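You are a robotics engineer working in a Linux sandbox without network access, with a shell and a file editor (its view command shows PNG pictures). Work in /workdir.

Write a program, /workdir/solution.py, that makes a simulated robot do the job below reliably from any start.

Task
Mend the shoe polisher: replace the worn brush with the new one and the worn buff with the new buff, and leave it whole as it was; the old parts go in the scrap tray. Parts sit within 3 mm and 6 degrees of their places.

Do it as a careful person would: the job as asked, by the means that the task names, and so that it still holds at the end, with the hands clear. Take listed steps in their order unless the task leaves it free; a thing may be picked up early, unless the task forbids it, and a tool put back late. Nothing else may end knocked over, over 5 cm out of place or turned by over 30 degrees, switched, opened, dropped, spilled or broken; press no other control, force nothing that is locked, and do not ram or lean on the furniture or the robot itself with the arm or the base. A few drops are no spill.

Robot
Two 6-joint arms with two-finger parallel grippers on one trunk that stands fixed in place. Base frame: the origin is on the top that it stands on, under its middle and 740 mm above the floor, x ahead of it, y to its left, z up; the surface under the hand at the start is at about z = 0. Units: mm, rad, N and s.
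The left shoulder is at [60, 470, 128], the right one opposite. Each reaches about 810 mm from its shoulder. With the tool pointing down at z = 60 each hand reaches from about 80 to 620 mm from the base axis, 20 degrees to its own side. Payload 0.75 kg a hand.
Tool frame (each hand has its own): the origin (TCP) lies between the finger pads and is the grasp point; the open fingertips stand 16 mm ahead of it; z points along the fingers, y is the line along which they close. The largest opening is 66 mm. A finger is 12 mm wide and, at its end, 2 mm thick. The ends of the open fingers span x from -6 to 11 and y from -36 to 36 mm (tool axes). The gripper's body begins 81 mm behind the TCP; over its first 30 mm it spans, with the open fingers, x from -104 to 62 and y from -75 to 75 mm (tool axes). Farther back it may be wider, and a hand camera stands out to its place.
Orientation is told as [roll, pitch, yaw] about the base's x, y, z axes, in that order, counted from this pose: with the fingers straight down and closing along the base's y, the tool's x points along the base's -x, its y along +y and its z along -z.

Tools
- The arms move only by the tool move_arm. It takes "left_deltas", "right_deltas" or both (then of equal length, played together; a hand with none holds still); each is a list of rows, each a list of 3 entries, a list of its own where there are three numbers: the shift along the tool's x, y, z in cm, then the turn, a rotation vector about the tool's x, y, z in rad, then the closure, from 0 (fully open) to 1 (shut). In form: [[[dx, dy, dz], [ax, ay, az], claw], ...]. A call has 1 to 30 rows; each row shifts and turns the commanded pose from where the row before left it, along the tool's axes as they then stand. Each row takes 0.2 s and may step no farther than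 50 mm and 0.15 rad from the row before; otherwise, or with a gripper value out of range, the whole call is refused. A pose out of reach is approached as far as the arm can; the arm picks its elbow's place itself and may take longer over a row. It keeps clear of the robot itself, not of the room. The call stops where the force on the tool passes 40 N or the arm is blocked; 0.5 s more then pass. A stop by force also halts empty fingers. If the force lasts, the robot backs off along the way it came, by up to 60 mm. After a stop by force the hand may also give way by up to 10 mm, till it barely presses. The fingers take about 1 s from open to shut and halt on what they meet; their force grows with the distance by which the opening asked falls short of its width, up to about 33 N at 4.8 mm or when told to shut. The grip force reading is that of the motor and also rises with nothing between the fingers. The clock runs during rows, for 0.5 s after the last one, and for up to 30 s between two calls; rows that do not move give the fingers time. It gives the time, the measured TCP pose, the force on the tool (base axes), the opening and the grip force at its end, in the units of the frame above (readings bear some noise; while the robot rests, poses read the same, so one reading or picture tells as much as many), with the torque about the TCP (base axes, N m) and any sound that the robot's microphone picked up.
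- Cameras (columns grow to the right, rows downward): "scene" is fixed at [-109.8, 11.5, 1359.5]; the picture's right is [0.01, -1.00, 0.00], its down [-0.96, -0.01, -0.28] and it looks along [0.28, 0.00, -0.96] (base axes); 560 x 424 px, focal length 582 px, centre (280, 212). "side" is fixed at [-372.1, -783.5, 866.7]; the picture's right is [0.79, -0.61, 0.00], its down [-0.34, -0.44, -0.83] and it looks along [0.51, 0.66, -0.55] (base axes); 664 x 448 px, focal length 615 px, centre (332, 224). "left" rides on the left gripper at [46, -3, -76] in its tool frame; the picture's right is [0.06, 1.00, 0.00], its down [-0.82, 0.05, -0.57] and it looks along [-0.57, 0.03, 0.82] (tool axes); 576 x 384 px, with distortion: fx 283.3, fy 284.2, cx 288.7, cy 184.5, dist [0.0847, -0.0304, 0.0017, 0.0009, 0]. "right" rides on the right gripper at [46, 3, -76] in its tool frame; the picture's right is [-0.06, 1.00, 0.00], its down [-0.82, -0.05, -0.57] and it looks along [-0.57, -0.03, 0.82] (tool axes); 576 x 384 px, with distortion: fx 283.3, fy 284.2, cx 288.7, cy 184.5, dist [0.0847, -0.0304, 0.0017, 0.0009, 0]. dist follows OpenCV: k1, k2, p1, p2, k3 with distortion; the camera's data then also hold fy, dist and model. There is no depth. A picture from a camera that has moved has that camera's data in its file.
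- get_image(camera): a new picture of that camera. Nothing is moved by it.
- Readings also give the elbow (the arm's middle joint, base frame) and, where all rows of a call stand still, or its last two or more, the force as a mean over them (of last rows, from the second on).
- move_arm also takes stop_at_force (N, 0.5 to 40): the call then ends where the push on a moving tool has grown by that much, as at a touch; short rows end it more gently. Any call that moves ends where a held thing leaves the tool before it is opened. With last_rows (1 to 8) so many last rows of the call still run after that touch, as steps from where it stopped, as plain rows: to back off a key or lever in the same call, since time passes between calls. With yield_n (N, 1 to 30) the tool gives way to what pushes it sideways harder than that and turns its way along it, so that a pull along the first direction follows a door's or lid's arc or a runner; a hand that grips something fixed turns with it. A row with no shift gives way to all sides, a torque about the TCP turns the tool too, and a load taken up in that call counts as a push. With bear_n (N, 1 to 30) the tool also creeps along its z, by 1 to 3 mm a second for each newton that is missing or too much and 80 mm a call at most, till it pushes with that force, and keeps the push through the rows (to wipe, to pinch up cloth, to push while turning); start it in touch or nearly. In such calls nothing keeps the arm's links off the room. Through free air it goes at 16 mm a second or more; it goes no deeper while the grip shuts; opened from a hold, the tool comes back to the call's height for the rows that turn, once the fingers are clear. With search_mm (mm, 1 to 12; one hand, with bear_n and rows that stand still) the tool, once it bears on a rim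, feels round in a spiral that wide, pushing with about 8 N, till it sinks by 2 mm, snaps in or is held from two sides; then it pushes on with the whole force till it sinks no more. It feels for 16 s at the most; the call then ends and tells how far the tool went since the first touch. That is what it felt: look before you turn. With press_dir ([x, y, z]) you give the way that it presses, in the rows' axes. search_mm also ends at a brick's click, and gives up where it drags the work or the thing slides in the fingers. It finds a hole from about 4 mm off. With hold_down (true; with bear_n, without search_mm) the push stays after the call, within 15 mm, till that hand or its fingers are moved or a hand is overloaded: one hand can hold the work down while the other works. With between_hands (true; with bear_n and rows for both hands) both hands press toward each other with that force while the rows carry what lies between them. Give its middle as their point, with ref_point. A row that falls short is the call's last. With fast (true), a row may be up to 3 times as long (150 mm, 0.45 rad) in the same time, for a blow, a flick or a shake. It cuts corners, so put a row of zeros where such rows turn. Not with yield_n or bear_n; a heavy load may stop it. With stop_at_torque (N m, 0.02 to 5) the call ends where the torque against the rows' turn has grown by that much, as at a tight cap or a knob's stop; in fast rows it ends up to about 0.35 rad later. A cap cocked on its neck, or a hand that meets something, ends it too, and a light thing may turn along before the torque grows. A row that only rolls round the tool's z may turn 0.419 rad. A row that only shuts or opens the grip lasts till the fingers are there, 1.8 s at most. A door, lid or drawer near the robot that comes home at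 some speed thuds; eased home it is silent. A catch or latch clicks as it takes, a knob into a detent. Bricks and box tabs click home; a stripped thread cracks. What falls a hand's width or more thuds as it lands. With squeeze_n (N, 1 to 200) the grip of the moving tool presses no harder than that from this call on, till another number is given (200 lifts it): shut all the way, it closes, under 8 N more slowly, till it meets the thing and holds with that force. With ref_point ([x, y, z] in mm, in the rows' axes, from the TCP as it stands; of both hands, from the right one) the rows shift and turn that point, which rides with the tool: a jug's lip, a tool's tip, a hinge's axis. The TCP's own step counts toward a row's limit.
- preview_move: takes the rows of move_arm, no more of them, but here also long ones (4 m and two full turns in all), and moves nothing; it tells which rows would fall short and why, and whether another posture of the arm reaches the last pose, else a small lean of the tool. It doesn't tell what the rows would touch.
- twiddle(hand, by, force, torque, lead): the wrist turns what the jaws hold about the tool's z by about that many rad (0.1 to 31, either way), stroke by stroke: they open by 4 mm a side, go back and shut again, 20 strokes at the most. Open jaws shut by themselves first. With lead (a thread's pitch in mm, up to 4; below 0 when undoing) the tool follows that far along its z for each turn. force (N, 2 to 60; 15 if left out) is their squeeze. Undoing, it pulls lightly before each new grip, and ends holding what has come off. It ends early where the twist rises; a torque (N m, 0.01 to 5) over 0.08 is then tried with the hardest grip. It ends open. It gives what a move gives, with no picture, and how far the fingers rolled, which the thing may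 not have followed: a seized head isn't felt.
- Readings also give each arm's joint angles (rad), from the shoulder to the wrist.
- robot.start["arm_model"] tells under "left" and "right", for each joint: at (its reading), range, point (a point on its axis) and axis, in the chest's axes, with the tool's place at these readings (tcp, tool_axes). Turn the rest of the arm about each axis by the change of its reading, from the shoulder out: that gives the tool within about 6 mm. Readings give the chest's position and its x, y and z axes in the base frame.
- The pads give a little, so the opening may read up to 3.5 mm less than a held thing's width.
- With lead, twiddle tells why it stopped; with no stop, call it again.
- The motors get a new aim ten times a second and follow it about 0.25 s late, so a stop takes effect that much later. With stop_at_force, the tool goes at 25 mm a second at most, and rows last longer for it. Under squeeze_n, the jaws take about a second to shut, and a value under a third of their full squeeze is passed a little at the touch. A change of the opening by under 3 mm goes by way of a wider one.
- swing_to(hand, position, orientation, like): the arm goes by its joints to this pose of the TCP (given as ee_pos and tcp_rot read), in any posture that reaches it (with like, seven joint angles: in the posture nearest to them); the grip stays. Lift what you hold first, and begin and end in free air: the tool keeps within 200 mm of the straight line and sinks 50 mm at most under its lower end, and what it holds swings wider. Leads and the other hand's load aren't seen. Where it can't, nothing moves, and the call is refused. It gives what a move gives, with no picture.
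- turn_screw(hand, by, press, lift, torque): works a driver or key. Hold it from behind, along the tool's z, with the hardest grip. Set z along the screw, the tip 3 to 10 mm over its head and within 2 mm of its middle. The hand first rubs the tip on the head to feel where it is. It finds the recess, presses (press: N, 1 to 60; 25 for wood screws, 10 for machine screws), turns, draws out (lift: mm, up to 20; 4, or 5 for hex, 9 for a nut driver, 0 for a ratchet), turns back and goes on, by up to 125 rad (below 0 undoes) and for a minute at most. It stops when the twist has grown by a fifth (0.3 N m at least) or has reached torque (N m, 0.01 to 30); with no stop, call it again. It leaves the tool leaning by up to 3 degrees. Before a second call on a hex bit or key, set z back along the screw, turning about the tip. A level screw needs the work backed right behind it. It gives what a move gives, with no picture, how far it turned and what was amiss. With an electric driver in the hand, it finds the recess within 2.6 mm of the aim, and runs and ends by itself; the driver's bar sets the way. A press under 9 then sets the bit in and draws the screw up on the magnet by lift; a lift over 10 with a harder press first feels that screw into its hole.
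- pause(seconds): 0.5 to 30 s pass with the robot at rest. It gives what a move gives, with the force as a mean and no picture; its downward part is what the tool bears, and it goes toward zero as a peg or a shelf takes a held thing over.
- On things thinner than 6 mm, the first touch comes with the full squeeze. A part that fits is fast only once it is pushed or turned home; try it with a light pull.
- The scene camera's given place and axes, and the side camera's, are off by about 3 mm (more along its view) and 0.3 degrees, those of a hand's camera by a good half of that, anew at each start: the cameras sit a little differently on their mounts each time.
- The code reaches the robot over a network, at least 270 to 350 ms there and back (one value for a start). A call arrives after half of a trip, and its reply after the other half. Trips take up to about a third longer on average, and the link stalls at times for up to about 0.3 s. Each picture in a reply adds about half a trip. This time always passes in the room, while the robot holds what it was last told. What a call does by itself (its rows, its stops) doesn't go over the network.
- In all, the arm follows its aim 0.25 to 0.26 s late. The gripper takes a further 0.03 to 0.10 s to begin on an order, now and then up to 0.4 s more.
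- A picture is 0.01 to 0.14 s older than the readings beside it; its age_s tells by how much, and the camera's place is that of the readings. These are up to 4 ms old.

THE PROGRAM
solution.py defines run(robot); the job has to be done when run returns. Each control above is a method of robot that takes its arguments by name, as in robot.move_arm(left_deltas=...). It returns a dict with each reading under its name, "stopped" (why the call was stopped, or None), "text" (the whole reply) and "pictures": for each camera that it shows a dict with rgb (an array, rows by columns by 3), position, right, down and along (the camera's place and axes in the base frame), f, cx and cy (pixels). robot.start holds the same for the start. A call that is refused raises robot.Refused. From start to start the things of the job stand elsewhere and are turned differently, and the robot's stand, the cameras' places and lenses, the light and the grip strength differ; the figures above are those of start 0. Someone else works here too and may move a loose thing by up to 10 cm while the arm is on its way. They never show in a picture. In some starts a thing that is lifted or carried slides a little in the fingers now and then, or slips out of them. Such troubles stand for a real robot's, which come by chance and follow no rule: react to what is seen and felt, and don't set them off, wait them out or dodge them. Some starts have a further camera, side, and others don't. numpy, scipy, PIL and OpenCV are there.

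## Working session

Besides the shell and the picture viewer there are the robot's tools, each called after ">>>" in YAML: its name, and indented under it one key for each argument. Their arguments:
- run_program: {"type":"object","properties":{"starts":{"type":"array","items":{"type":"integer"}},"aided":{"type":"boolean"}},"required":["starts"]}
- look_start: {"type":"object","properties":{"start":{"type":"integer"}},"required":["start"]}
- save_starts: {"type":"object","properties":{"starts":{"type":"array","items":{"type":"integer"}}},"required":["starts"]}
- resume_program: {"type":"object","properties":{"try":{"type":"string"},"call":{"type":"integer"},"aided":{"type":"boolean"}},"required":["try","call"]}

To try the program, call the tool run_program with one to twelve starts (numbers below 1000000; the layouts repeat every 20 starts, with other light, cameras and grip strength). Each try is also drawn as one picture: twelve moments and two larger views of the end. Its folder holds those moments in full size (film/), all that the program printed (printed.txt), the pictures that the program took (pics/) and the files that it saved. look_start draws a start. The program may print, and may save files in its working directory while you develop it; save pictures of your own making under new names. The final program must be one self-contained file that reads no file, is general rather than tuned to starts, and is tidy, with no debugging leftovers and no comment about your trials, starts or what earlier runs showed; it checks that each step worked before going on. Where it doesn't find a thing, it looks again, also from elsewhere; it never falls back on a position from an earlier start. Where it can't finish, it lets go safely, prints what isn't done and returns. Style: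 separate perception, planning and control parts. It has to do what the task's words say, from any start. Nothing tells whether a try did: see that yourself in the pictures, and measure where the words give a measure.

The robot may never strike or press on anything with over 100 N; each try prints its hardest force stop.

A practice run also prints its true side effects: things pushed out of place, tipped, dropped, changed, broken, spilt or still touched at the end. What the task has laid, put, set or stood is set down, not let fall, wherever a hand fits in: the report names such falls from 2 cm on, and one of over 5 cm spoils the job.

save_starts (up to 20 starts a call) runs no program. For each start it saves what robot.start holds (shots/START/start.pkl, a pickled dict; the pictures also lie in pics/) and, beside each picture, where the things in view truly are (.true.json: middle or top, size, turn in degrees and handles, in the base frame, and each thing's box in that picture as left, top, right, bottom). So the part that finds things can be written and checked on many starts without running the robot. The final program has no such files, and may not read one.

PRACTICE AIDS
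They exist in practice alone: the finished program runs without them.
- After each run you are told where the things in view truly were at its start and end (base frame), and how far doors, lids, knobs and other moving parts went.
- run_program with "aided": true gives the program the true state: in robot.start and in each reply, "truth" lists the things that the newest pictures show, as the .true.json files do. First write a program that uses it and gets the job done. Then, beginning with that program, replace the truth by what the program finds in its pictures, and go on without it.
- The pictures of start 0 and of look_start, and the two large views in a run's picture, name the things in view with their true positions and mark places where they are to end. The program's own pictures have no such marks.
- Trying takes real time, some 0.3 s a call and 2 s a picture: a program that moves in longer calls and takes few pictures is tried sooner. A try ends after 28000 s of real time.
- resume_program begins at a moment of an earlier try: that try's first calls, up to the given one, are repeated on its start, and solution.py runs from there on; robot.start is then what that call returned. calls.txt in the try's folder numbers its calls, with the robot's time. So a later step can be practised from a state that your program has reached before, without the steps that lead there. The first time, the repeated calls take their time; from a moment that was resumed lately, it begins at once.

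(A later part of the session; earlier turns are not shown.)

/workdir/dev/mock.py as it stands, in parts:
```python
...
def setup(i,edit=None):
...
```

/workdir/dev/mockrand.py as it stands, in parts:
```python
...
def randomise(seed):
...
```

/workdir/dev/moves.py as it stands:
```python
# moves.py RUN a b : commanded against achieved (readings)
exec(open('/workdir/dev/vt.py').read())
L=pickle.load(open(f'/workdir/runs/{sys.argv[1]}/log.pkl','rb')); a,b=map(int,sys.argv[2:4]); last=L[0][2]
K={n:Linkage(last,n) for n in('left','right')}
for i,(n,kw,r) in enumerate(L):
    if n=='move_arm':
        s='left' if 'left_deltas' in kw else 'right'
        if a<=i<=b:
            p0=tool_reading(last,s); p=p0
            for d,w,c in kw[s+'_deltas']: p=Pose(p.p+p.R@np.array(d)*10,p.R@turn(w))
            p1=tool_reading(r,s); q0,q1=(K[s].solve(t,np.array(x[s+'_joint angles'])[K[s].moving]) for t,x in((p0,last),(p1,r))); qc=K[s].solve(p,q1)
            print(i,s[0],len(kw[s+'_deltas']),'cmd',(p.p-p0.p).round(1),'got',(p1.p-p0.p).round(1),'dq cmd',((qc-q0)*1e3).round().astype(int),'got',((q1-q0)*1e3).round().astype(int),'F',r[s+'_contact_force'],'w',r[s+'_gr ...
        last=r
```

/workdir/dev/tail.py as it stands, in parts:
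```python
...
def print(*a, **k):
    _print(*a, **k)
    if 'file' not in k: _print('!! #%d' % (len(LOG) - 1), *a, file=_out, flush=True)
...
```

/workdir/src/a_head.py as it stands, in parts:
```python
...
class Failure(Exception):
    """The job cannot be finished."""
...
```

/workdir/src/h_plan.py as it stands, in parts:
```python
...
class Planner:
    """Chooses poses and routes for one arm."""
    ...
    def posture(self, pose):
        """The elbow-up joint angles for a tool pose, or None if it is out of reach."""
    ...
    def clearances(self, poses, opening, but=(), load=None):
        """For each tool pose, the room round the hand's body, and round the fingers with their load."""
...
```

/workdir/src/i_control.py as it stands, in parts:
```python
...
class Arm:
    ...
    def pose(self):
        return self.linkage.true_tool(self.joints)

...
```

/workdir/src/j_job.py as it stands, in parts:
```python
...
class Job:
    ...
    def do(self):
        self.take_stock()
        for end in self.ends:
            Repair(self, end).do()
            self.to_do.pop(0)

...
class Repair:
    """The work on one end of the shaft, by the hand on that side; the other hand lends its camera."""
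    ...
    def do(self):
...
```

```bash
cd /workdir && grep -n "54\])\|UP \* 44" src/h_plan.py && sed -i 's/p=np.array(\[g.uniform(150,450),c\[1\]+g.uniform(-220,220),15\])/p=np.array([g.uniform(290,460),g.uniform(-140,140),15])/' dev/mockrand.py && grep -n "g.uniform(290" dev/mockrand.py | cut -c1-80
export OMP_NUM_THREADS=1 OPENBLAS_NUM_THREADS=1
(timeout 560 python3 dev/mockrand.py 0 14 > v/m1.txt 2>&1 &  timeout 560 python3 dev/mockrand.py 14 28 > v/m2.txt 2>&1; wait); cat v/m1.txt v/m2.txt | uniq -c | cut -c7- | sed 's/array//g'
```

```text
341:                halves, range(40, 85, 6), np.arange(16) * np.pi / 8, np.radians([30, 36, 44, 54])):
355:            entries = (0, UP * 44), (120, UP * 10 + up_face * 75)
12:            p=np.array([g.uniform(290,460),g.uniform(-140,140),15]); t=Pose(p
1 seed 0 [185.  25.] tray [170. -45.] 88 [([211., 339.]), ([  51., -354.])]
1   18s bru@356,44 a[ 0 -6] q[0.6 0.9 0.5] | buf@351,-98 a[0 7] q[1.  0.7 0.1]
1 seed 1 [235. -75.] tray [ 69. 174.] 155 [([188., 287.]), ([  -8., -317.])]
2 Trying again: there is no free route.
1   36s SLANT bru@220,147 a[ 6 -6] q[-1.7  0.6  0.6] | SLANT buf@385,45 a[-3  8] q[1.2 1.1 2.9]
1 seed 2 [185.  25.] tray [ 168. -109.] 93 [([128., 350.]), ([   9., -305.])]
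1   19s bru@348,-4 a[ 0 -7] q[0.8 0.6 0.4] | buf@358,-173 a[0 8] q[ 1.2  1.  -0.4]
1 seed 3 [185.  25.] tray [164. -68.] 87 [([ 11., 300.]), ([ 117., -334.])]
1   18s bru@353,21 a[ 0 -6] q[0.6 0.9 0.5] | buf@345,-106 a[0 6] q[0.6 0.8 0.4]
1 seed 14 [285.  25.] tray [  90. -152.] 44 [([  7., 232.]), ([   7., -376.])]
6 Trying again: there is no room in the tray.
1   FAILED the worn buff could not be handled
1   94s bru@422,-62 a[ 0 -9] q[ 1.2  0.7 -0. ]
1 seed 15 [285. -75.] tray [138. 171.] 100 [([ 96., 372.]), ([ 167., -268.])]
6 Trying again: there is no room in the tray.
1   FAILED the worn buff could not be handled
1   96s bru@417,124 a[ 1 -6] q[0.6 0.8 0.4]
1 seed 16 [285. -25.] tray [140. -13.] 86 [([196., 285.]), ([ 205., -280.])]
1   19s bru@429,25 a[ 0 -6] q[0.6 1.  0.4] | buf@420,-102 a[0 6] q[0.6 0.9 0.4]
1 seed 17 [ 285. -125.] tray [148.  82.] 99 [([ 56., 270.]), ([ 181., -277.])]
1   24s bru@439,-86 a[ 1 -8] q[0.8 0.6 0.5] | buf@425,5 a[-1  7] q[0.8 1.  0.2]
1 seed 18 [285. -75.] tray [ 46. 199.] 169 [([201., 330.]), ([ 120., -276.])]
6 Trying again: there is no room in the tray.
1   FAILED the worn buff could not be handled
1   112s SLANT bru@236,141 a[ 8 -1] q[-1.1  1.2  0.5]
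1 seed 19 [285. -25.] tray [153.   7.] 91 [([128., 239.]), ([   4., -337.])]
1   22s bru@439,-61 a[ 0 -8] q[0.9 0.8 0.3] | buf@437,30 a[0 7] q[0.7 0.9 0.4]
1 seed 20 [285. -75.] tray [ 66. 190.] 160 [([ 79., 377.]), ([ 110., -273.])]
6 Trying again: there is no room in the tray.
1   FAILED the worn buff could not be handled
1   102s bru@265,140 a[8 0] q[-1.1  1.2  0.5]
1 seed 21 [235. -25.] tray [ 126. -107.] 70 [([ 77., 328.]), ([  25., -311.])]
1   23s bru@386,-46 a[ 0 -8] q[1.1 0.6 0.2] | buf@343,-222 a[-4  8] q[ 1.1  1.4 -0.7]
1 seed 22 [185.  25.] tray [154. -21.] 82 [([ 29., 375.]), ([ 146., -325.])]
1   20s bru@344,99 a[ 2 -8] q[ 1.8  0.6 -0.6] | buf@328,-65 a[1 6] q[0.5 0.7 0.7]
1 seed 23 [235.  25.] tray [163. 102.] 87 [([ 23., 321.]), ([ 143., -292.])]
1   20s bru@401,216 a[ 0 -8] q[ 1.1  1.1 -0.4] | buf@394,47 a[0 7] q[0.7 0.7 0.5]
```

```bash
cd /workdir && cat > /tmp/why.py <<'E'
import sys; seed=int(sys.argv[1]); sys.argv=['x','0','0']
exec(open('/workdir/dev/mockrand.py').read())
import collections
i,edit=randomise(seed); job,r=setup(i,edit)
_ch=Planner.choose
def ch(s,options,opening,but=(),load=None):
    res=_ch(s,options,opening,but,load)
    if res is None and load is not None and s.arm.held is not None:
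        C=collections.Counter(); ex={}
        for cost,poses,result in options:
            b,f,l=s.clearances(poses,opening,but,load)
            why='body%d'%b.argmin() if b.min()<3 else 'fing%d'%f.argmin() if f.min()<-1.5 else 'low' if l.min()<-1.5 else 'post0' if s.posture(poses[0]) is None else 'post1' if s.posture(poses[-1]) is None else 'ptp'
            C[why]+=1; ex.setdefault(why,[]).append((poses[0].p.round(),(poses[0].axis*10).round(),b.min().round(),f.min().round()))
        print(C)
        for k in ex: print(k,ex[k][::max(1,len(ex[k])//4)])
        raise Failure('x')
    return res
Planner.choose=ch
try:
    for e in job.ends: Repair(job,e).do()
except Failure as e: print(notes,[(p.name,p.pose.p.round()) for p in job.room.parts])
E
export OMP_NUM_THREADS=1 OPENBLAS_NUM_THREADS=1; (python3 /tmp/why.py 15 > v/m1.txt 2>&1 & python3 /tmp/why.py 14 > v/m2.txt 2>&1; wait); cat v/m1.txt v/m2.txt | sed 's/array//g; s/np.float64//g'
```

```text
Counter({'fing0': 475, 'body1': 297, 'fing1': 259, 'body0': 166, 'body2': 77, 'post0': 60, 'body5': 40, 'body3': 29, 'body4': 29})
fing1 [(([426.,  78.,  68.]), ([ 1., -9., -5.]), (5.0), (-11.0)), (([436.,  66.,  68.]), ([-2., -8., -5.]), (4.0), (-10.0)), (([417., 132.,  84.]), ([-1.,  7., -7.]), (26.0), (-17.0)), (([417., 127.,  68.]), ([-1.,  9., -5.]), (3.0), (-17.0)), (([424., 176.,  68.]), ([-5., -7., -5.]), (18.0), (-18.0))]
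post0 [(([432.,  45.,  93.]), ([ 1., -6., -8.]), (51.0), (5.0)), (([433.,  40.,  93.]), ([ 1., -6., -8.]), (50.0), (10.0)), (([431.,  48.,  84.]), ([ 1., -7., -7.]), (47.0), (5.0)), (([433.,  48.,  84.]), ([-2., -7., -7.]), (47.0), (2.0))]
body0 [(([418.,  75.,  68.]), ([ 5., -7., -5.]), (-6.0), (-12.0)), (([435.,  24.,  68.]), ([-1.,  9., -5.]), (-7.0), (-18.0)), (([418.,  39.,  68.]), ([ 7., -5., -5.]), (-17.0), (-9.0)), (([419., 121.,  68.]), ([-1.,  9., -5.]), (-9.0), (-17.0)), (([423., 142.,  68.]), ([-5.,  7., -5.]), (-7.0), (-17.0))]
body5 [(([413.,  69.,  68.]), ([ 7., -5., -5.]), (-8.0), (-17.0)), (([429.,  13.,  68.]), ([ 2.,  8., -5.]), (-35.0), (-18.0)), (([410., 121.,  68.]), ([ 2.,  8., -5.]), (-38.0), (-18.0)), (([400., 142.,  68.]), ([ 5.,  7., -5.]), (-23.0), (-17.0))]
body2 [(([418.,  40.,  68.]), ([ 5.,  7., -5.]), (-44.0), (-18.0)), (([420.,  28.,  68.]), ([ 5.,  7., -5.]), (-45.0), (-17.0)), (([446.,  50.,  68.]), ([-5., -7., -5.]), (-6.0), (-9.0)), (([423., 124.,  76.]), ([-4.,  7., -6.]), (-9.0), (-17.0)), (([398., 154.,  68.]), ([ 5.,  7., -5.]), (-17.0), (-17.0))]
body1 [(([425.,  36.,  68.]), ([ 2.,  8., -5.]), (-40.0), (-18.0)), (([439.,  33.,  76.]), ([-4.,  7., -6.]), (-9.0), (-17.0)), (([429.,  37.,  93.]), ([-3.,  5., -8.]), (-4.0), (-14.0)), (([414., 138.,  84.]), ([ 2.,  7., -7.]), (-16.0), (-17.0)), (([427., 159.,  68.]), ([-7.,  5., -5.]), (-10.0), (-17.0))]
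fing0 [(([432.,  68.,  93.]), ([ 1.,  6., -8.]), (7.0), (-15.0)), (([438.,  19.,  84.]), ([-4.,  6., -7.]), (4.0), (-12.0)), (([417., 161.,  76.]), ([-2., -8., -6.]), (36.0), (-17.0)), (([394., 177.,  68.]), ([ 7., -5., -5.]), (18.0), (-18.0)), (([406., 166.,  93.]), ([-1., -6., -8.]), (6.0), (-15.0))]
body3 [(([442.,  74.,  68.]), ([-5., -7., -5.]), (-6.0), (-17.0)), (([429.,  13.,  68.]), ([ 2.,  8., -5.]), (-35.0), (-18.0)), (([419.,  33.,  68.]), ([ 7., -5., -5.]), (-17.0), (-5.0)), (([448.,  39.,  68.]), ([-5., -7., -5.]), (-7.0), (-5.0)), (([428., 153.,  68.]), ([-7.,  5., -5.]), (-7.0), (-17.0))]
body4 [(([440.,  27.,  76.]), ([-4.,  7., -6.]), (-10.0), (-17.0)), (([402., 171.,  68.]), ([ 5., -7., -5.]), (-0.0), (-18.0)), (([409., 168.,  84.]), ([ 4., -6., -7.]), (2.0), (-17.0)), (([408., 180.,  84.]), ([ 1., -7., -7.]), (3.0), (-17.0)), (([407., 180.,  84.]), ([ 4., -6., -7.]), (-5.0), (-17.0))]
['cap@155,130 a[-6 -3] q[0.8 1.1 1. ]', 'spa@91,230 a[6 0] q[-0.7  1.1 -0.7]', 'bru@417,124 a[ 1 -6] q[0.6 0.8 0.4]', 'cap@168,-251 a[6 0] q[-0.9  1.  -0.9]', 'spa@66,-201 a[6 3] q[-0.9  0.9 -0.9]'] [('worn brush', ([417., 128.,  22.])), ('brush spacer', ([285.,  68.,  95.])), ('brush cap', ([285.,  89.,  95.])), ('new brush', ([285.,  42.,  95.])), ('worn buff', ([ 285., -266.,   95.])), ('buff spacer', ([  71., -199.,    7.])), ('buff cap', ([ 175., -251.,   12.])), ('new buff', ([ 452., -343.,   62.]))]
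Counter({'body1': 192, 'fing2': 138, 'body0': 120, 'fing5': 75, 'fing3': 64, 'body3': 31, 'body5': 31, 'body4': 21, 'body2': 14, 'fing0': 13, 'post0': 12, 'fing4': 3, 'fing1': 2})
fing2 [(([ 361., -140.,   68.]), ([-6., -6., -5.]), (6.0), (-12.0)), (([ 322., -166.,   68.]), ([ 8.,  3., -5.]), (4.0), (-14.0)), (([ 313., -175.,   68.]), ([ 8.,  3., -5.]), (24.0), (-6.0)), (([ 335., -171.,   93.]), ([ 5.,  2., -8.]), (22.0), (-8.0)), (([ 326., -179.,   93.]), ([ 5.,  2., -8.]), (23.0), (-7.0))]
body1 [(([ 361., -140.,   68.]), ([-6., -6., -5.]), (0.0), (-12.0)), (([ 340., -162.,   84.]), ([ 3.,  7., -7.]), (-4.0), (-12.0)), (([ 341., -159.,   93.]), ([ 4.,  4., -8.]), (0.0), (-10.0)), (([ 319., -188.,   76.]), ([ 3.,  7., -6.]), (-16.0), (-10.0))]
body3 [(([ 355., -135.,   68.]), ([-4., -8., -5.]), (-35.0), (-16.0)), (([ 346., -144.,   68.]), ([-4., -8., -5.]), (-7.0), (-16.0)), (([ 323., -177.,   76.]), ([ 6.,  6., -6.]), (-16.0), (-8.0)), (([ 333., -156.,   68.]), ([-4., -8., -5.]), (-41.0), (-12.0)), (([ 310., -196.,   76.]), ([ 3.,  7., -6.]), (-16.0), (-1.0))]
body0 [(([ 355., -135.,   68.]), ([-4., -8., -5.]), (-29.0), (-16.0)), (([ 350., -140.,   68.]), ([-4., -8., -5.]), (-33.0), (-16.0)), (([ 333., -173.,   93.]), ([-2., -5., -8.]), (-2.0), (-9.0)), (([ 344., -157.,   68.]), ([-6., -6., -5.]), (-8.0), (-12.0))]
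body2 [(([ 347., -134.,   68.]), ([-0., -9., -5.]), (-40.0), (-15.0)), (([ 342., -138.,   68.]), ([-0., -9., -5.]), (-45.0), (-20.0)), (([ 334., -146.,   68.]), ([-0., -9., -5.]), (-44.0), (-18.0)), (([ 329., -150.,   68.]), ([-0., -9., -5.]), (-39.0), (-18.0)), (([ 321., -158.,   68.]), ([-0., -9., -5.]), (-42.0), (-17.0))]
body5 [(([ 347., -134.,   68.]), ([-0., -9., -5.]), (-41.0), (-17.0)), (([ 342., -138.,   68.]), ([-0., -9., -5.]), (-47.0), (-20.0)), (([ 338., -142.,   68.]), ([-0., -9., -5.]), (-45.0), (-24.0)), (([ 334., -146.,   68.]), ([-0., -9., -5.]), (-41.0), (-29.0)), (([ 325., -154.,   68.]), ([-0., -9., -5.]), (-44.0), (-34.0))]
fing5 [(([ 327., -162.,   68.]), ([ 8.,  3., -5.]), (11.0), (-12.0)), (([ 348., -153.,   76.]), ([-6., -6., -6.]), (20.0), (-11.0)), (([ 309., -179.,   68.]), ([ 8.,  3., -5.]), (19.0), (-9.0)), (([ 322., -178.,   84.]), ([ 5.,  5., -7.]), (13.0), (-9.0)), (([ 303., -189.,   76.]), ([ 8.,  3., -6.]), (18.0), (-7.0))]
fing3 [(([ 357., -151.,   93.]), ([ 5.,  2., -8.]), (5.0), (-8.0)), (([ 350., -151.,   93.]), ([ 4.,  4., -8.]), (20.0), (-8.0)), (([ 327., -167.,   93.]), ([-5., -2., -8.]), (31.0), (-8.0)), (([ 337., -163.,   93.]), ([ 4.,  4., -8.]), (26.0), (-8.0))]
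fing0 [(([ 344., -157.,   84.]), ([ 5.,  5., -7.]), (16.0), (-7.0)), (([ 342., -152.,   93.]), ([ 2.,  5., -8.]), (22.0), (-18.0)), (([ 342., -152.,   93.]), ([ 2.,  5., -8.]), (15.0), (-18.0)), (([ 338., -156.,   93.]), ([ 2.,  5., -8.]), (18.0), (-14.0)), (([ 333., -161.,   93.]), ([ 2.,  5., -8.]), (6.0), (-10.0))]
body4 [(([ 340., -167.,   76.]), ([ 3.,  7., -6.]), (-16.0), (-8.0)), (([ 340., -162.,   84.]), ([ 3.,  7., -7.]), (-10.0), (-12.0)), (([ 332., -170.,   84.]), ([ 3.,  7., -7.]), (-12.0), (-8.0)), (([ 329., -165.,   93.]), ([ 2.,  5., -8.]), (2.0), (-10.0)), (([ 320., -173.,   93.]), ([ 2.,  5., -8.]), (-3.0), (-8.0))]
fing4 [(([ 353., -160.,   68.]), ([-8., -3., -5.]), (8.0), (-5.0)), (([ 353., -160.,   68.]), ([-8., -3., -5.]), (8.0), (-5.0)), (([ 320., -173.,   93.]), ([ 2.,  5., -8.]), (5.0), (-11.0))]
fing1 [(([ 326., -172.,   84.]), ([ 7.,  3., -7.]), (21.0), (-6.0)), (([ 326., -172.,   84.]), ([ 7.,  3., -7.]), (10.0), (-6.0))]
post0 [(([ 350., -172.,   68.]), ([-9.,  0., -5.]), (5.0), (3.0)), (([ 348., -164.,   68.]), ([-8., -3., -5.]), (13.0), (0.0)), (([ 345., -176.,   68.]), ([-9.,  0., -5.]), (10.0), (3.0)), (([ 344., -168.,   68.]), ([-8., -3., -5.]), (15.0), (1.0))]
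['cap@142,178 a[ 6 -3] q[-1.1  0.7 -1.1]', 'spa@39,226 a[6 0] q[-0.6  1.2 -0.7]'] [('worn brush', ([285., 216.,  95.])), ('brush spacer', ([ 45., 227.,   7.])), ('brush cap', ([149., 175.,  12.])), ('new brush', ([306., 288.,  62.])), ('worn buff', ([285., -94.,  95.])), ('buff spacer', ([ 285., -120.,   95.])), ('buff cap', ([ 285., -139.,   95.])), ('new buff', ([ 292., -351.,   62.]))]
```

```bash
cd /workdir && for r in 13 4; do echo == $r; grep -n -B9 -A3 "pushed False" runs/016_start$r/trace.txt | cut -c1-190; done; echo; grep -h "pushed True" runs/016_start*/trace.txt | cut -c1-60 | paste - - - | head -30
```

```text
== 13
139-#255 mount buff cap
140-    rest #259 fit 0.82 L211 P[  96.2 -225.4   10.1] a[ -2.   1. 100.] d[ 0.2 -0.2 -1. ] 0.8deg
141-      #261 r lim 15 F [0.1, 0.6, 2.1] w 48.0 
142-      #262 r lim 15 F [-0.5, 0.1, 2.3] w 48.0 
143-    closed #263 buff cap w 27.2 miss [-0.  -0.4  0.4] q [ 1.8  0.1  2.3 -0.5  1.  -0.6]
144-    hand #267 fit 0.75 L173 P[ 227.4 -266.4   97.1] a[  -1. -100.   -1.] d[0.2 0.2 0.1] 0.1deg
145-      #269 r lim 12 F [-2.5, -0.9, 0.0] w 27.2 
146-      #270 r lim 12 F [3.8, -1.0, -1.8] w 27.2 
147-      #271 r lim 12 F [-3.0, 1.2, 0.0] w 27.0 ['stopped in row 5 (right hand): FORCE']
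148:    pushed False [-0.9  1.4 10.7] sag [  1.7   0.7  -0.  -12.2  -1.3  -5. ]
149-    hand #273 fit 0.71 L167 P[ 232.8 -262.1   92.7] a[  -0. -100.    1.] d[-1.5  0.2  0. ] 0.0deg
150-      #277 r lim 12 F [-2.7, -1.3, 0.0] w 27.0 
151-      #278 r lim 12 F [2.3, -0.9, -1.7] w 27.0 
152-      #281 r lim 12 F [1.0, -0.5, -0.1] w 27.0 ['stopped in row 5 (right hand): FORCE']
153:    pushed False [-3.7 -3.5 12.5] sag [-0.3 -3.5  0.4 -5.7 -5.2 -3.8]
154-    hand #283 fit 0.71 L166 P[ 230.7 -270.4   93.5] a[  -2. -100.    1.] d[1.1 0.9 0.9] 0.3deg
155-      #287 r lim 12 F [-3.0, -1.6, 0.2] w 27.0 
156-      #288 r lim 12 F [-2.6, -0.9, 0.9] w 27.0 
157-      #292 r lim 12 F [1.0, 0.3, -2.2] w 27.0 ['stopped in row 5 (right hand): FORCE']
158:    pushed False [-4.  -1.8 13.4] sag [-1.8  0.3  3.5 -0.3 -6.6  4.9]
159-    hand #294 fit 0.72 L167 P[ 230.2 -265.5   91.2] a[  -0. -100.    1.] d[-1.4 -0.6 -0.4] 0.2deg
160-      #297 r lim 12 F [-3.2, -2.8, 0.3] w 27.0 
161-      #298 r lim 12 F [-3.0, -2.0, 0.8] w 27.0 
== 4
49-    figure brown #103 fit 0.80 L6336 P[400.5 232.8  62.5] a[-54.  84.   0.] [-0.8 -0.2  0. ]
50-      #105 l lim 15 F [0.8, 0.5, 1.8] w 54.5 
51-      #106 l lim 15 F [1.7, -0.3, 1.7] w 54.5 
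52-    closed #110 new brush w 33.6 miss [-0.5 -1.3 -0.1] q [0.6 0.3 1.6 0.  1.3 1.1]
53-    hand #113 fit 0.62 L131 P[241.7 225.   98.6] a[  0. 100.   0.] d[ 0.5  0.8 -0. ] 0.3deg
54-      #115 l lim 12 F [-1.7, 3.8, -2.5] w 33.6 
55-      #116 l lim 12 F [-3.0, 3.6, -3.0] w 33.6 
56-      #119 l lim 12 F [2.8, -2.1, 2.6] w 33.6 ['stopped in row 17 (left hand): FORCE']
57-      #120 l lim 18 F [1.0, -0.4, 3.6] w 33.4 ['stopped in row 6 (left hand): FORCE']
58:    pushed False [-1.1 -0.2 17.1] sag [-1.9  0.5  3.1 -6.8 -1.6  1. ]
59-    hand #122 fit 0.63 L127 P[239.  226.8  96.1] a[ -1. 100.   3.] d[ 0.1  0.3 -0. ] 0.4deg
60-      #125 l lim 12 F [-2.6, 4.1, -1.4] w 33.4 
61-      #126 l lim 12 F [-1.4, 3.0, -2.1] w 33.4 
--
78-#158 mount brush cap
79-    rest #162 fit 0.88 L200 P[105.  229.2  10.9] a[ -2.  -1. 100.] d[ 0.4  0.1 -0.6] 1.1deg
80-      #165 l lim 15 F [-0.7, -0.7, 1.4] w 47.7 
81-      #166 l lim 15 F [-0.9, -0.9, 2.3] w 47.7 
82-    closed #167 brush cap w 27.0 miss [-0.5 -0.  -0.1] q [ 1.7  0.1  2.3 -0.5  1.1 -0.7]
83-    hand #171 fit 0.76 L163 P[237.1 216.   94.4] a[  1. 100.  -1.] d[-0.4  1.5  0.6] 0.5deg
84-      #173 l lim 12 F [-2.5, 2.3, 0.8] w 27.0 
85-      #174 l lim 12 F [-0.4, 0.6, -3.6] w 27.0 
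86-      #175 l lim 12 F [-0.6, -2.4, 0.0] w 27.0 ['stopped in row 5 (left hand): FORCE']
87:    pushed False [-1.3  0.4 10.2] sag [ -0.4  -2.    2.3 -36.2 -13.1  -3.5]
88-    hand #177 fit 0.78 L163 P[238.2 218.5  96.3] a[ -0. 100.  -0.] d[-0.1 -0.3 -0.1] 0.1deg
89-      #178 l lim 12 F [-2.2, 2.3, -0.4] w 27.0 
90-      #179 l lim 12 F [-1.1, 0.9, -2.1] w 27.0 

    pushed True [ 0.   0.6 -0.4] sag [ -3.2  -1.7   9.1 -28.	    pushed True [-0.2  0.4 -0.5] sag [ -2.9  -3.4   6.9 -23.	    pushed True [-0.3  0.8  0. ] sag [ -2.8  -3.3   7.1 -23.
    pushed True [-0.5 -0.8  0.2] sag [ 0.7 -0.9  2.6  2.7 -5	    pushed True [-0.7 -0.9 -0.4] sag [ 0.1 -2.8  0.2 -5.8 -0	    pushed True [-1.7 -1.6 -0.7] sag [ 0.8 -2.8 -0.5 -9.5 -1
    pushed True [ 1.  -1.2 -0.8] sag [ 1.  -1.   2.  -3.3  2	    pushed True [ 0.2  1.1 -1.3] sag [ 1.1 -1.7  0.   1.8  2	    pushed True [-0.5  0.2 -1.4] sag [ 1.  -0.1 -0.8  5.3 -1
    pushed True [-0.5  0.2  0.9] sag [ 1.3  2.5  2.7  1.  -5	    pushed True [ 0.   0.5 -1. ] sag [ 1.9  0.4  0.9 -6.2 -6	    pushed True [-1.1  1.8  1.6] sag [ -1.1   0.7   6.3   9.
    pushed True [-0.4  0.   1.2] sag [-1.2  0.3  2.3 -4.  -2	    pushed True [-0.4 -0.5  2.4] sag [-0.3  0.7  1.2  3.3 -3	    pushed True [ 0.5 -0.4 -0.2] sag [  0.6  -0.1   2.1   1.
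    pushed True [-0.7  0.8  0.7] sag [ 1.4  2.9  4.  22.3 -5	    pushed True [-0.8  0.1 -0.5] sag [ 1.2  2.8  2.2 13.2 -8	    pushed True [-0.5 -0.6 -1.3] sag [ 1.9  2.2  2.8 16.4 -7
    pushed True [-0.8  0.5  0.6] sag [-0.1 -0.4  2.9 -9.7 -4	    pushed True [-1.1  0.5 -0.8] sag [ 1.3  0.4 -0.8 -2.  -1	    pushed True [-1.2  0.5 -0.4] sag [-0.1  1.9  0.6  0.4 -1
    pushed True [ 0.4 -0.3  0.8] sag [-0.5 -1.6  2.7 -2.5 -7	    pushed True [-0.7 -0.5 -0.8] sag [ 0.4 -0.9 -1.1 -3.9  2	    pushed True [-0.2 -0.3 -1.1] sag [ 1.3 -2.   0.3 -3.6  0
    pushed True [-0.1  1.9 -0.5] sag [ 0.4 -2.7  2.1 -5.7 -5	    pushed True [-0.2  0.5 -0.7] sag [ 1.   1.5 -0.3  3.9 -2	    pushed True [-0.2  0.7 -0.7] sag [ 1.1  2.2 -0.7  5.  -4
    pushed True [ 0.3 -3.2 -0.5] sag [-0.1  2.5 -1.  -5.3 -3	    pushed True [-1.  -0.9 -1. ] sag [ 0.4  0.1 -0.4 -5.4 -2	    pushed True [-0.7 -1.6 -1.6] sag [ 0.5  0.6  0.  -8.3 -1
    pushed True [-0.4  0.1  0.3] sag [ 0.7  0.9 -1.  -8.2 -5	    pushed True [-0.1 -0.3 -0.4] sag [ 0.1  2.3 -3.   2.2  0	    pushed True [ 0.4  0.2 -1.1] sag [ 0.4  3.4 -2.3  5.1 -3
    pushed True [-0.7 -1.   0.5] sag [-1.5  1.2  3.3  2.2  3	    pushed True [ 0.5 -0.4 -0.9] sag [-2.1 -1.8  2.1 -7.6  2	    pushed True [-0.6 -0.6 -1.2] sag [-2.7 -0.9  1.5 -8.   4
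    pushed True [-1.2  0.3  2.5] sag [ -2.   -1.    3.2 -36.	    pushed True [ 0.6 -0.1 -1.6] sag [ -1.4  -1.5   2.9 -32.	    pushed True [-0.9 -0.1 -0.9] sag [ -0.1  -2.3   2.5 -36.
    pushed True [-0.9 -0.2  1.2] sag [ 0.8 -1.5  1.2  4.5  4	    pushed True [ 0.  -1.  -0.1] sag [ 0.6 -0.8  1.5 -3.6  3	    pushed True [ 0.3 -1.  -0.8] sag [-1.3 -1.1  0.3 -3.3  3
    pushed True [ 1.2 -3.1 -0. ] sag [ 0.8 -2.   0.8 -1.5 -0	    pushed True [-0.4  0.1 -1.6] sag [ 0.4  1.   0.4  4.7 -5	    pushed True [-0.5  0.3 -1.6] sag [ 0.2  0.8  0.9  6.  -2
    pushed True [ 1.  -1.  -0.1] sag [-0.4  1.4  3.8 13.9  8	    pushed True [ 0.2  0.2 -1.3] sag [-0.6 -0.8  0.3 -2.6 -5	    pushed True [-0.4  0.5 -1.5] sag [ 1.  -0.8 -0.5 -8.  -5
    pushed True [-1.4  0.4  1.8] sag [ 1.9 -1.2  3.  -1.2 -6	    pushed True [-0.1  0.8  0.9] sag [  5.1  -0.7   3.9  -2.	    pushed True [-0.6  0.7  0.9] sag [  6.1   0.8   2.5  -1.
    pushed True [-0.6 -0.5  0.3] sag [ 4.2 -1.1  3.1  7.5 -8	    pushed True [-1.  -1.3 -0.5] sag [  3.1  -0.5   1.7  -1.	    pushed True [-0.8 -0.7 -1.1] sag [ 3.5 -0.5  0.8  1.9 -7
    pushed True [ 1.6  0.7 -0.1] sag [ 1.4 -2.3  3.2 -4.7  0	    pushed True [-0.5  0.1 -1. ] sag [ 0.3  0.9  0.3  4.4 -4	    pushed True [-0.9  1.  -1. ] sag [ 1.5  1.2 -0.6 11.6 -2
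    pushed True [-0.7  0.5  0. ] sag [ 2.8  3.1 -1.1 -0.2 -1	    pushed True [-0.   0.7 -1.6] sag [ 2.5  2.8 -1.6 -5.4 -1	    pushed True [-1.1  1.  -1.3] sag [ 2.2  2.7 -2.  -6.6  0
    pushed True [ 1.3  0.9 -0.7] sag [  0.1  -4.1   8.9 -25.	    pushed True [0.8 1.1 0.1] sag [ 0.2 -0.4 -0.1  6.9 -0.2 	    pushed True [ 0.2  1.3 -0.1] sag [ 0.9  0.5 -0.8  6.2 -1
    pushed True [ 0.4  0.3 -0.2] sag [ 1.2  1.2  5.   6.4 -9	    pushed True [ 0.  -1.3 -0.9] sag [ 1.9 -1.8  0.3 -7.2 -1	    pushed True [-0.9 -0.9 -1. ] sag [ 1.3 -2.7 -0.5 -8.  -0
```

```bash
cd /workdir && python3 dev/moves.py 016_start13 264 302 | cut -c1-200; cat dev/resid.py; python3 - <<'E'
import pickle
L=pickle.load(open('/workdir/runs/016_start13/log.pkl','rb'))
print(L[270][2]['right_joint angles']); print(L[270][2]['text'])
E
```

```text
264 r 3 cmd [-1.2  3.7 22.9] got [-0.1  0.7 19.9] dq cmd [  1 -64 -26  20  67 -44] got [  0 -55 -20  18  67 -36] F [-0.6, -0.5, -3.0] w 27.2 
265 r 30 cmd [ 65.8 -32.4 102. ] got [ 64.3 -31.  104.8] dq cmd [-1269  -483   201  1298   118 -1091] got [-1272  -470   192  1309   143 -1101] F [2.9, 2.1, -0.2] w 27.2 
266 r 10 cmd [ 77.9 -20.3 -45.4] got [ 77.9 -19.3 -41.8] dq cmd [-367  180  228  505 -196 -603] got [-368  168  233  519 -190 -603] F [-0.8, 0.1, 1.4] w 27.2 
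268 r 1 cmd [6.9 2.2 1.4] got [ 4.5 -0.2 -1.8] dq cmd [ 13   9 -25  -2 -14 -22] got [  2  12 -10   2 -13 -27] F [-2.8, -2.1, -0.1] w 27.2 
269 r 2 cmd [0.2 7.7 0.3] got [ 0.3  7.4 -0.7] dq cmd [ 44   3  -4  33 -26  18] got [ 41  11  -5  31 -22   0] F [-2.5, -0.9, 0.0] w 27.2 
270 r 1 cmd [-5.3  0.9  0.5] got [-0.6  1.8  1.4] dq cmd [ 12 -22  16   6  -9   8] got [10 -7 -1  4 -4  6] F [3.8, -1.0, -1.8] w 27.2 
271 r 5 cmd [ 4.6 14.5 -0.5] got [-1.4  6.8 -1.7] dq cmd [ 76  25 -25  55 -48  14] got [ 40   9  -3  25 -23  11] F [-3.0, 1.2, 0.0] w 27.0 STOP
272 r 4 cmd [ -1.5 -12.9  -0.6] got [  2.8 -11.6   0. ] dq cmd [-69 -15  16 -48  35 -14] got [-64  -5   0 -50  31  -2] F [1.9, 1.9, -2.0] w 27.0 
274 r 1 cmd [0.2 0.  1.5] got [-0.2 -0.7  2.1] dq cmd [ 0 -6 -2 -5  2  9] got [ -5 -10  -1  -7   6   0] F [2.9, 0.8, -1.9] w 27.0 
275 r 1 cmd [-0.7 -2.3  0.2] got [ 0.  -1.1  0.7] dq cmd [-13  -4   5  -5   8  -1] got [-7 -4  2 -2  4  2] F [3.5, 2.1, -2.3] w 27.0 
276 r 1 cmd [-0.7 -1.6 -0.2] got [-0.6 -1.6 -0.4] dq cmd [-9 -2  4 -4  5 -2] got [-10   0   5  -1   6  -2] F [3.0, 1.5, -1.6] w 27.0 
277 r 2 cmd [3.6 9.7 0. ] got [ 1.   6.4 -1.3] dq cmd [ 51  19 -20  33 -28  16] got [ 39   7  -3  31 -30  10] F [-2.7, -1.3, 0.0] w 27.0 
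278 r 1 cmd [-3.4  1.6  3. ] got [-0.6  2.5  3.6] dq cmd [  9 -20   8   4   0 -11] got [ 13 -15  -1   5  -3   6] F [2.3, -0.9, -1.7] w 27.0 
279 r 1 cmd [-2.6 -2.9 -7.1] got [-2.6 -0.7 -3.9] dq cmd [-13  23   9  -6   4  -6] got [ -2  15   1 -12   5  -6] F [0.5, 1.2, 0.9] w 27.0 
280 r 1 cmd [5.4 0.6 6.5] got [ 1.4 -0.4  1.7] dq cmd [ -1 -20  -8  10  -5  -2] got [-5 -6  2  9  1 -2] F [0.3, -0.5, -1.5] w 27.0 
281 r 5 cmd [-0.1 16.2 -1.9] got [ 3.7  5.3 -3.8] dq cmd [ 87  28 -19  54 -45  18] got [ 35  19  -8  30 -37  -1] F [1.0, -0.5, -0.1] w 27.0 STOP
282 r 4 cmd [ -4.  -19.    0.2] got [ -3.5 -17.2   1. ] dq cmd [-104  -27   25  -74   59  -23] got [-95 -26  21 -69  57 -15] F [3.1, 1.5, -1.1] w 27.0 
284 r 1 cmd [4.4 3.7 0.8] got [1.7 0.7 0.7] dq cmd [ 15  19 -20   7  -2  -2] got [-2 11 -8  2  9 -6] F [-3.2, -1.3, 0.2] w 27.0 
285 r 1 cmd [0.1 1.7 4.6] got [0.1 1.8 2.5] dq cmd [ 10 -21  -4  -3  -2   9] got [11 -9 -6 -4 -2  6] F [0.5, -0.5, -3.4] w 27.0 
286 r 1 cmd [-3.8  0.7 -4.8] got [-0.7  0.9 -1.6] dq cmd [ 4 20  8  5  3 -5] got [ 4  9  1  5 -1 -3] F [0.0, -1.3, 1.9] w 27.0 
287 r 2 cmd [3.5 7.9 3.7] got [0.3 7.3 1.4] dq cmd [ 43  -6 -13  30 -29  12] got [ 40  -1  -5  29 -22   5] F [-3.0, -1.6, 0.2] w 27.0 
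288 r 1 cmd [-0.5  2.3 -1.7] got [ 0.5  2.3 -0.8] dq cmd [13  9 -2  8 -7  4] got [13  7 -3 10 -8  0] F [-2.6, -0.9, 0.9] w 27.0 
289 r 1 cmd [-3.9 -0.2  2.5] got [-0.3  0.5  2.6] dq cmd [  1 -21   8  -7   5   4] got [  2  -9  -5 -10   4  10] F [3.6, 0.5, -3.0] w 27.0 
290 r 1 cmd [-1.4 -1.8 -6.5] got [-2.1 -0.4 -3.6] dq cmd [ -5  20  11   9  -6 -12] got [ 1  9  8  4 -3 -5] F [0.5, -0.4, 1.8] w 27.0 
291 r 1 cmd [7.6 0.3 8.8] got [ 1.7 -0.2  1.8] dq cmd [ -6 -20 -18   2   2   4] got [-4 -3 -2  4  2 -5] F [-0.7, 1.3, -3.4] w 27.0 
292 r 5 cmd [-2.7 15.4 -4. ] got [ 1.5  4.3 -3.9] dq cmd [ 87  27 -10  55 -47  16] got [ 30  14  -2  26 -31   1] F [1.0, 0.3, -2.2] w 27.0 STOP
293 r 3 cmd [ -4.3 -14.4  -1.1] got [ -3.7 -12.6  -0.1] dq cmd [-76 -21  25 -51  41 -23] got [-69 -17  19 -50  42 -16] F [1.9, 2.3, -1.5] w 27.0 
295 r 1 cmd [ 4.2  0.2 -0.3] got [ 0.6 -1.7 -0.3] dq cmd [ -2  16 -14  -1   1  16] got [-9  0  0 -5  3  7] F [-2.6, 2.0, 0.0] w 27.0 
296 r 1 cmd [0.7 0.4 3.4] got [0.4 0.4 1.5] dq cmd [-2 -8 -5 -4  9  1] got [-1  1 -7 -8  8  7] F [-0.8, 1.4, -3.6] w 27.0 
297 r 2 cmd [-1.1  9.6 -1.4] got [0.3 7.1 0.7] dq cmd [ 53  14  -5  38 -27   3] got [ 40   2  -3  32 -23   3] F [-3.2, -2.8, 0.3] w 27.0 
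298 r 1 cmd [0.1 2.3 0.4] got [-0.3  3.1  0.2] dq cmd [11  3 -3  8 -3 -5] got [15  5 -3 11 -3  1] F [-3.0, -2.0, 0.8] w 27.0 
299 r 5 cmd [ 0.4 13.1  0. ] got [-1.  11.1 -0.7] dq cmd [ 73  10 -11  54 -44  11] got [ 64   8  -5  47 -38   1] F [-4.1, -6.0, 1.1] w 27.0 
300 r 1 cmd [-1.4  2.4 -1.1] got [ 0.1  1.4 -0.3] dq cmd [15  3  2 13 -9 -4] got [ 6  4  0  9 -3 -5] F [-7.9, -15.0, 9.5] w 27.0 
301 r 1 cmd [ 0.  2. -0.] got [-0.3  1.1  0.2] dq cmd [11  2 -2  8 -6  1] got [ 6  0  0  5 -2  1] F [-9.5, -18.7, 11.3] w 27.0 
302 r 1 cmd [ 0.  2. -0.] got [-0.2  1.5  0. ] dq cmd [11  2 -2  8 -6  1] got [ 8  1 -1  6 -4  0] F [-9.7, -22.2, 13.1] w 27.0 
# resid.py RUN side a b: commanded minus achieved joints, with the command carried over the calls
exec(open('/workdir/dev/vt.py').read())
def series(run,side):
    L=pickle.load(open(f'/workdir/runs/{run}/log.pkl','rb')); st=L[0][2]; K=Linkage(st,side)
    cmd=tool_reading(st,side); q=K.solve(cmd,np.array(st[side+'_joint angles'])[K.moving]); qa=q.copy(); out=[]; t=0
    for i,(n,kw,r) in enumerate(L):
        if n=='get_image' and kw['camera']==side:
            p=r['pictures'][side]; qq=K.solve(camera_reading(p)*K.mount.inverse(),q); out.append(dict(i=i,kind='pic',q=qq,aim=qa.copy(),dq=qq-q,path=[],raw=None)); q=qq; continue
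        if n!='move_arm': continue
        q1=K.solve(tool_reading(r,side),np.array(r[side+'_joint angles'])[K.moving]); raw=np.array(r[side+'_joint angles'])[K.moving]
        if side+'_deltas' not in kw:
            out.append(dict(i=i,kind='other',q=q1,aim=qa.copy(),dq=q1-q,path=[],raw=raw)); q=q1; continue
        path=[qa.copy()]
        for d,w,c in kw[side+'_deltas']:
            cmd=Pose(cmd.p+cmd.R@np.array(d)*10,cmd.R@turn(w)); qa=K.solve(cmd,qa); path.append(qa.copy())
        kind='move'
        if r['stopped'] or 'bear_n' in kw: cmd=tool_reading(r,side); qa=q1.copy(); kind='stop'
        out.append(dict(i=i,kind=kind,q=q1,aim=qa.copy(),dq=q1-q,path=np.array(path),raw=raw,F=r[side+'_contact_force'],w=r[side+'_grip_width'],t=r['time'],lim=kw.get('stop_at_force'),cmd=cmd,got=tool_reading(r,side))); q=q1
    return out
if __name__=='__main__':
    I=lambda v:np.array2string((v*1e3).round().astype(int),formatter={'int':lambda x:'%4d'%x})
    for o in series(sys.argv[1],sys.argv[2]):
        if int(sys.argv[3])<=o['i']<=int(sys.argv[4]):
            if o['kind'] in('pic','other'):
                if np.abs(o['dq']).max()>0.0006 or o['kind']=='pic': print('%3d'%o['i'],o['kind'],' '*38,'res',I(o['aim']-o['q']),'dq',I(o['dq']))
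            else: print('%3d'%o['i'],o['kind'],'%2d'%(len(o['path'])-1),'last',I(o['path'][-1]-o['path'][-2]),'res',I(o['aim']-o['q']),'dq',I(o['dq']),'xyz',(o['got'].p-o['cmd'].p).round(1),'w',o['w'])
[0.178, -0.218, 0.0, 2.716, 1.403, 1.028, -2.33]
time: 608.7
left_ee_pos: [292.6, 440.2, 322.4]
left_tcp_rot: [-0.012, 0.005, -0.003]
left_contact_force: [0.0, 0.6, 0.3]
left_moment: [0.01, 0.01, -0.02]
left_grip_width: 47.8
left_gripper_force: 0.0
left_joint angles: [0.117, -0.361, 0.0, 1.62, 0.012, 1.887, 0.117]
left_elbow: [9.9, 476.0, 430.2]
right_ee_pos: [239.5, -266.2, 94.7]
right_tcp_rot: [0.105, -1.047, 1.4]
right_contact_force: [3.8, -1.0, -1.8]
right_moment: [-0.02, -0.01, 0.1]
right_grip_width: 27.2
right_gripper_force: 33.2
right_joint angles: [0.178, -0.218, 0.0, 2.716, 1.403, 1.028, -2.33]
right_elbow: [52.8, -470.9, 434.0]
right joints allow a turn about the tool's z of: [3.491, -0.698]
chest position: [-0.2, -0.0, 127.9]
chest axes: [[1.0, 0.0, 0.0], [0.0, 1.0, 0.0], [0.0, 0.0, 1.0]]
```

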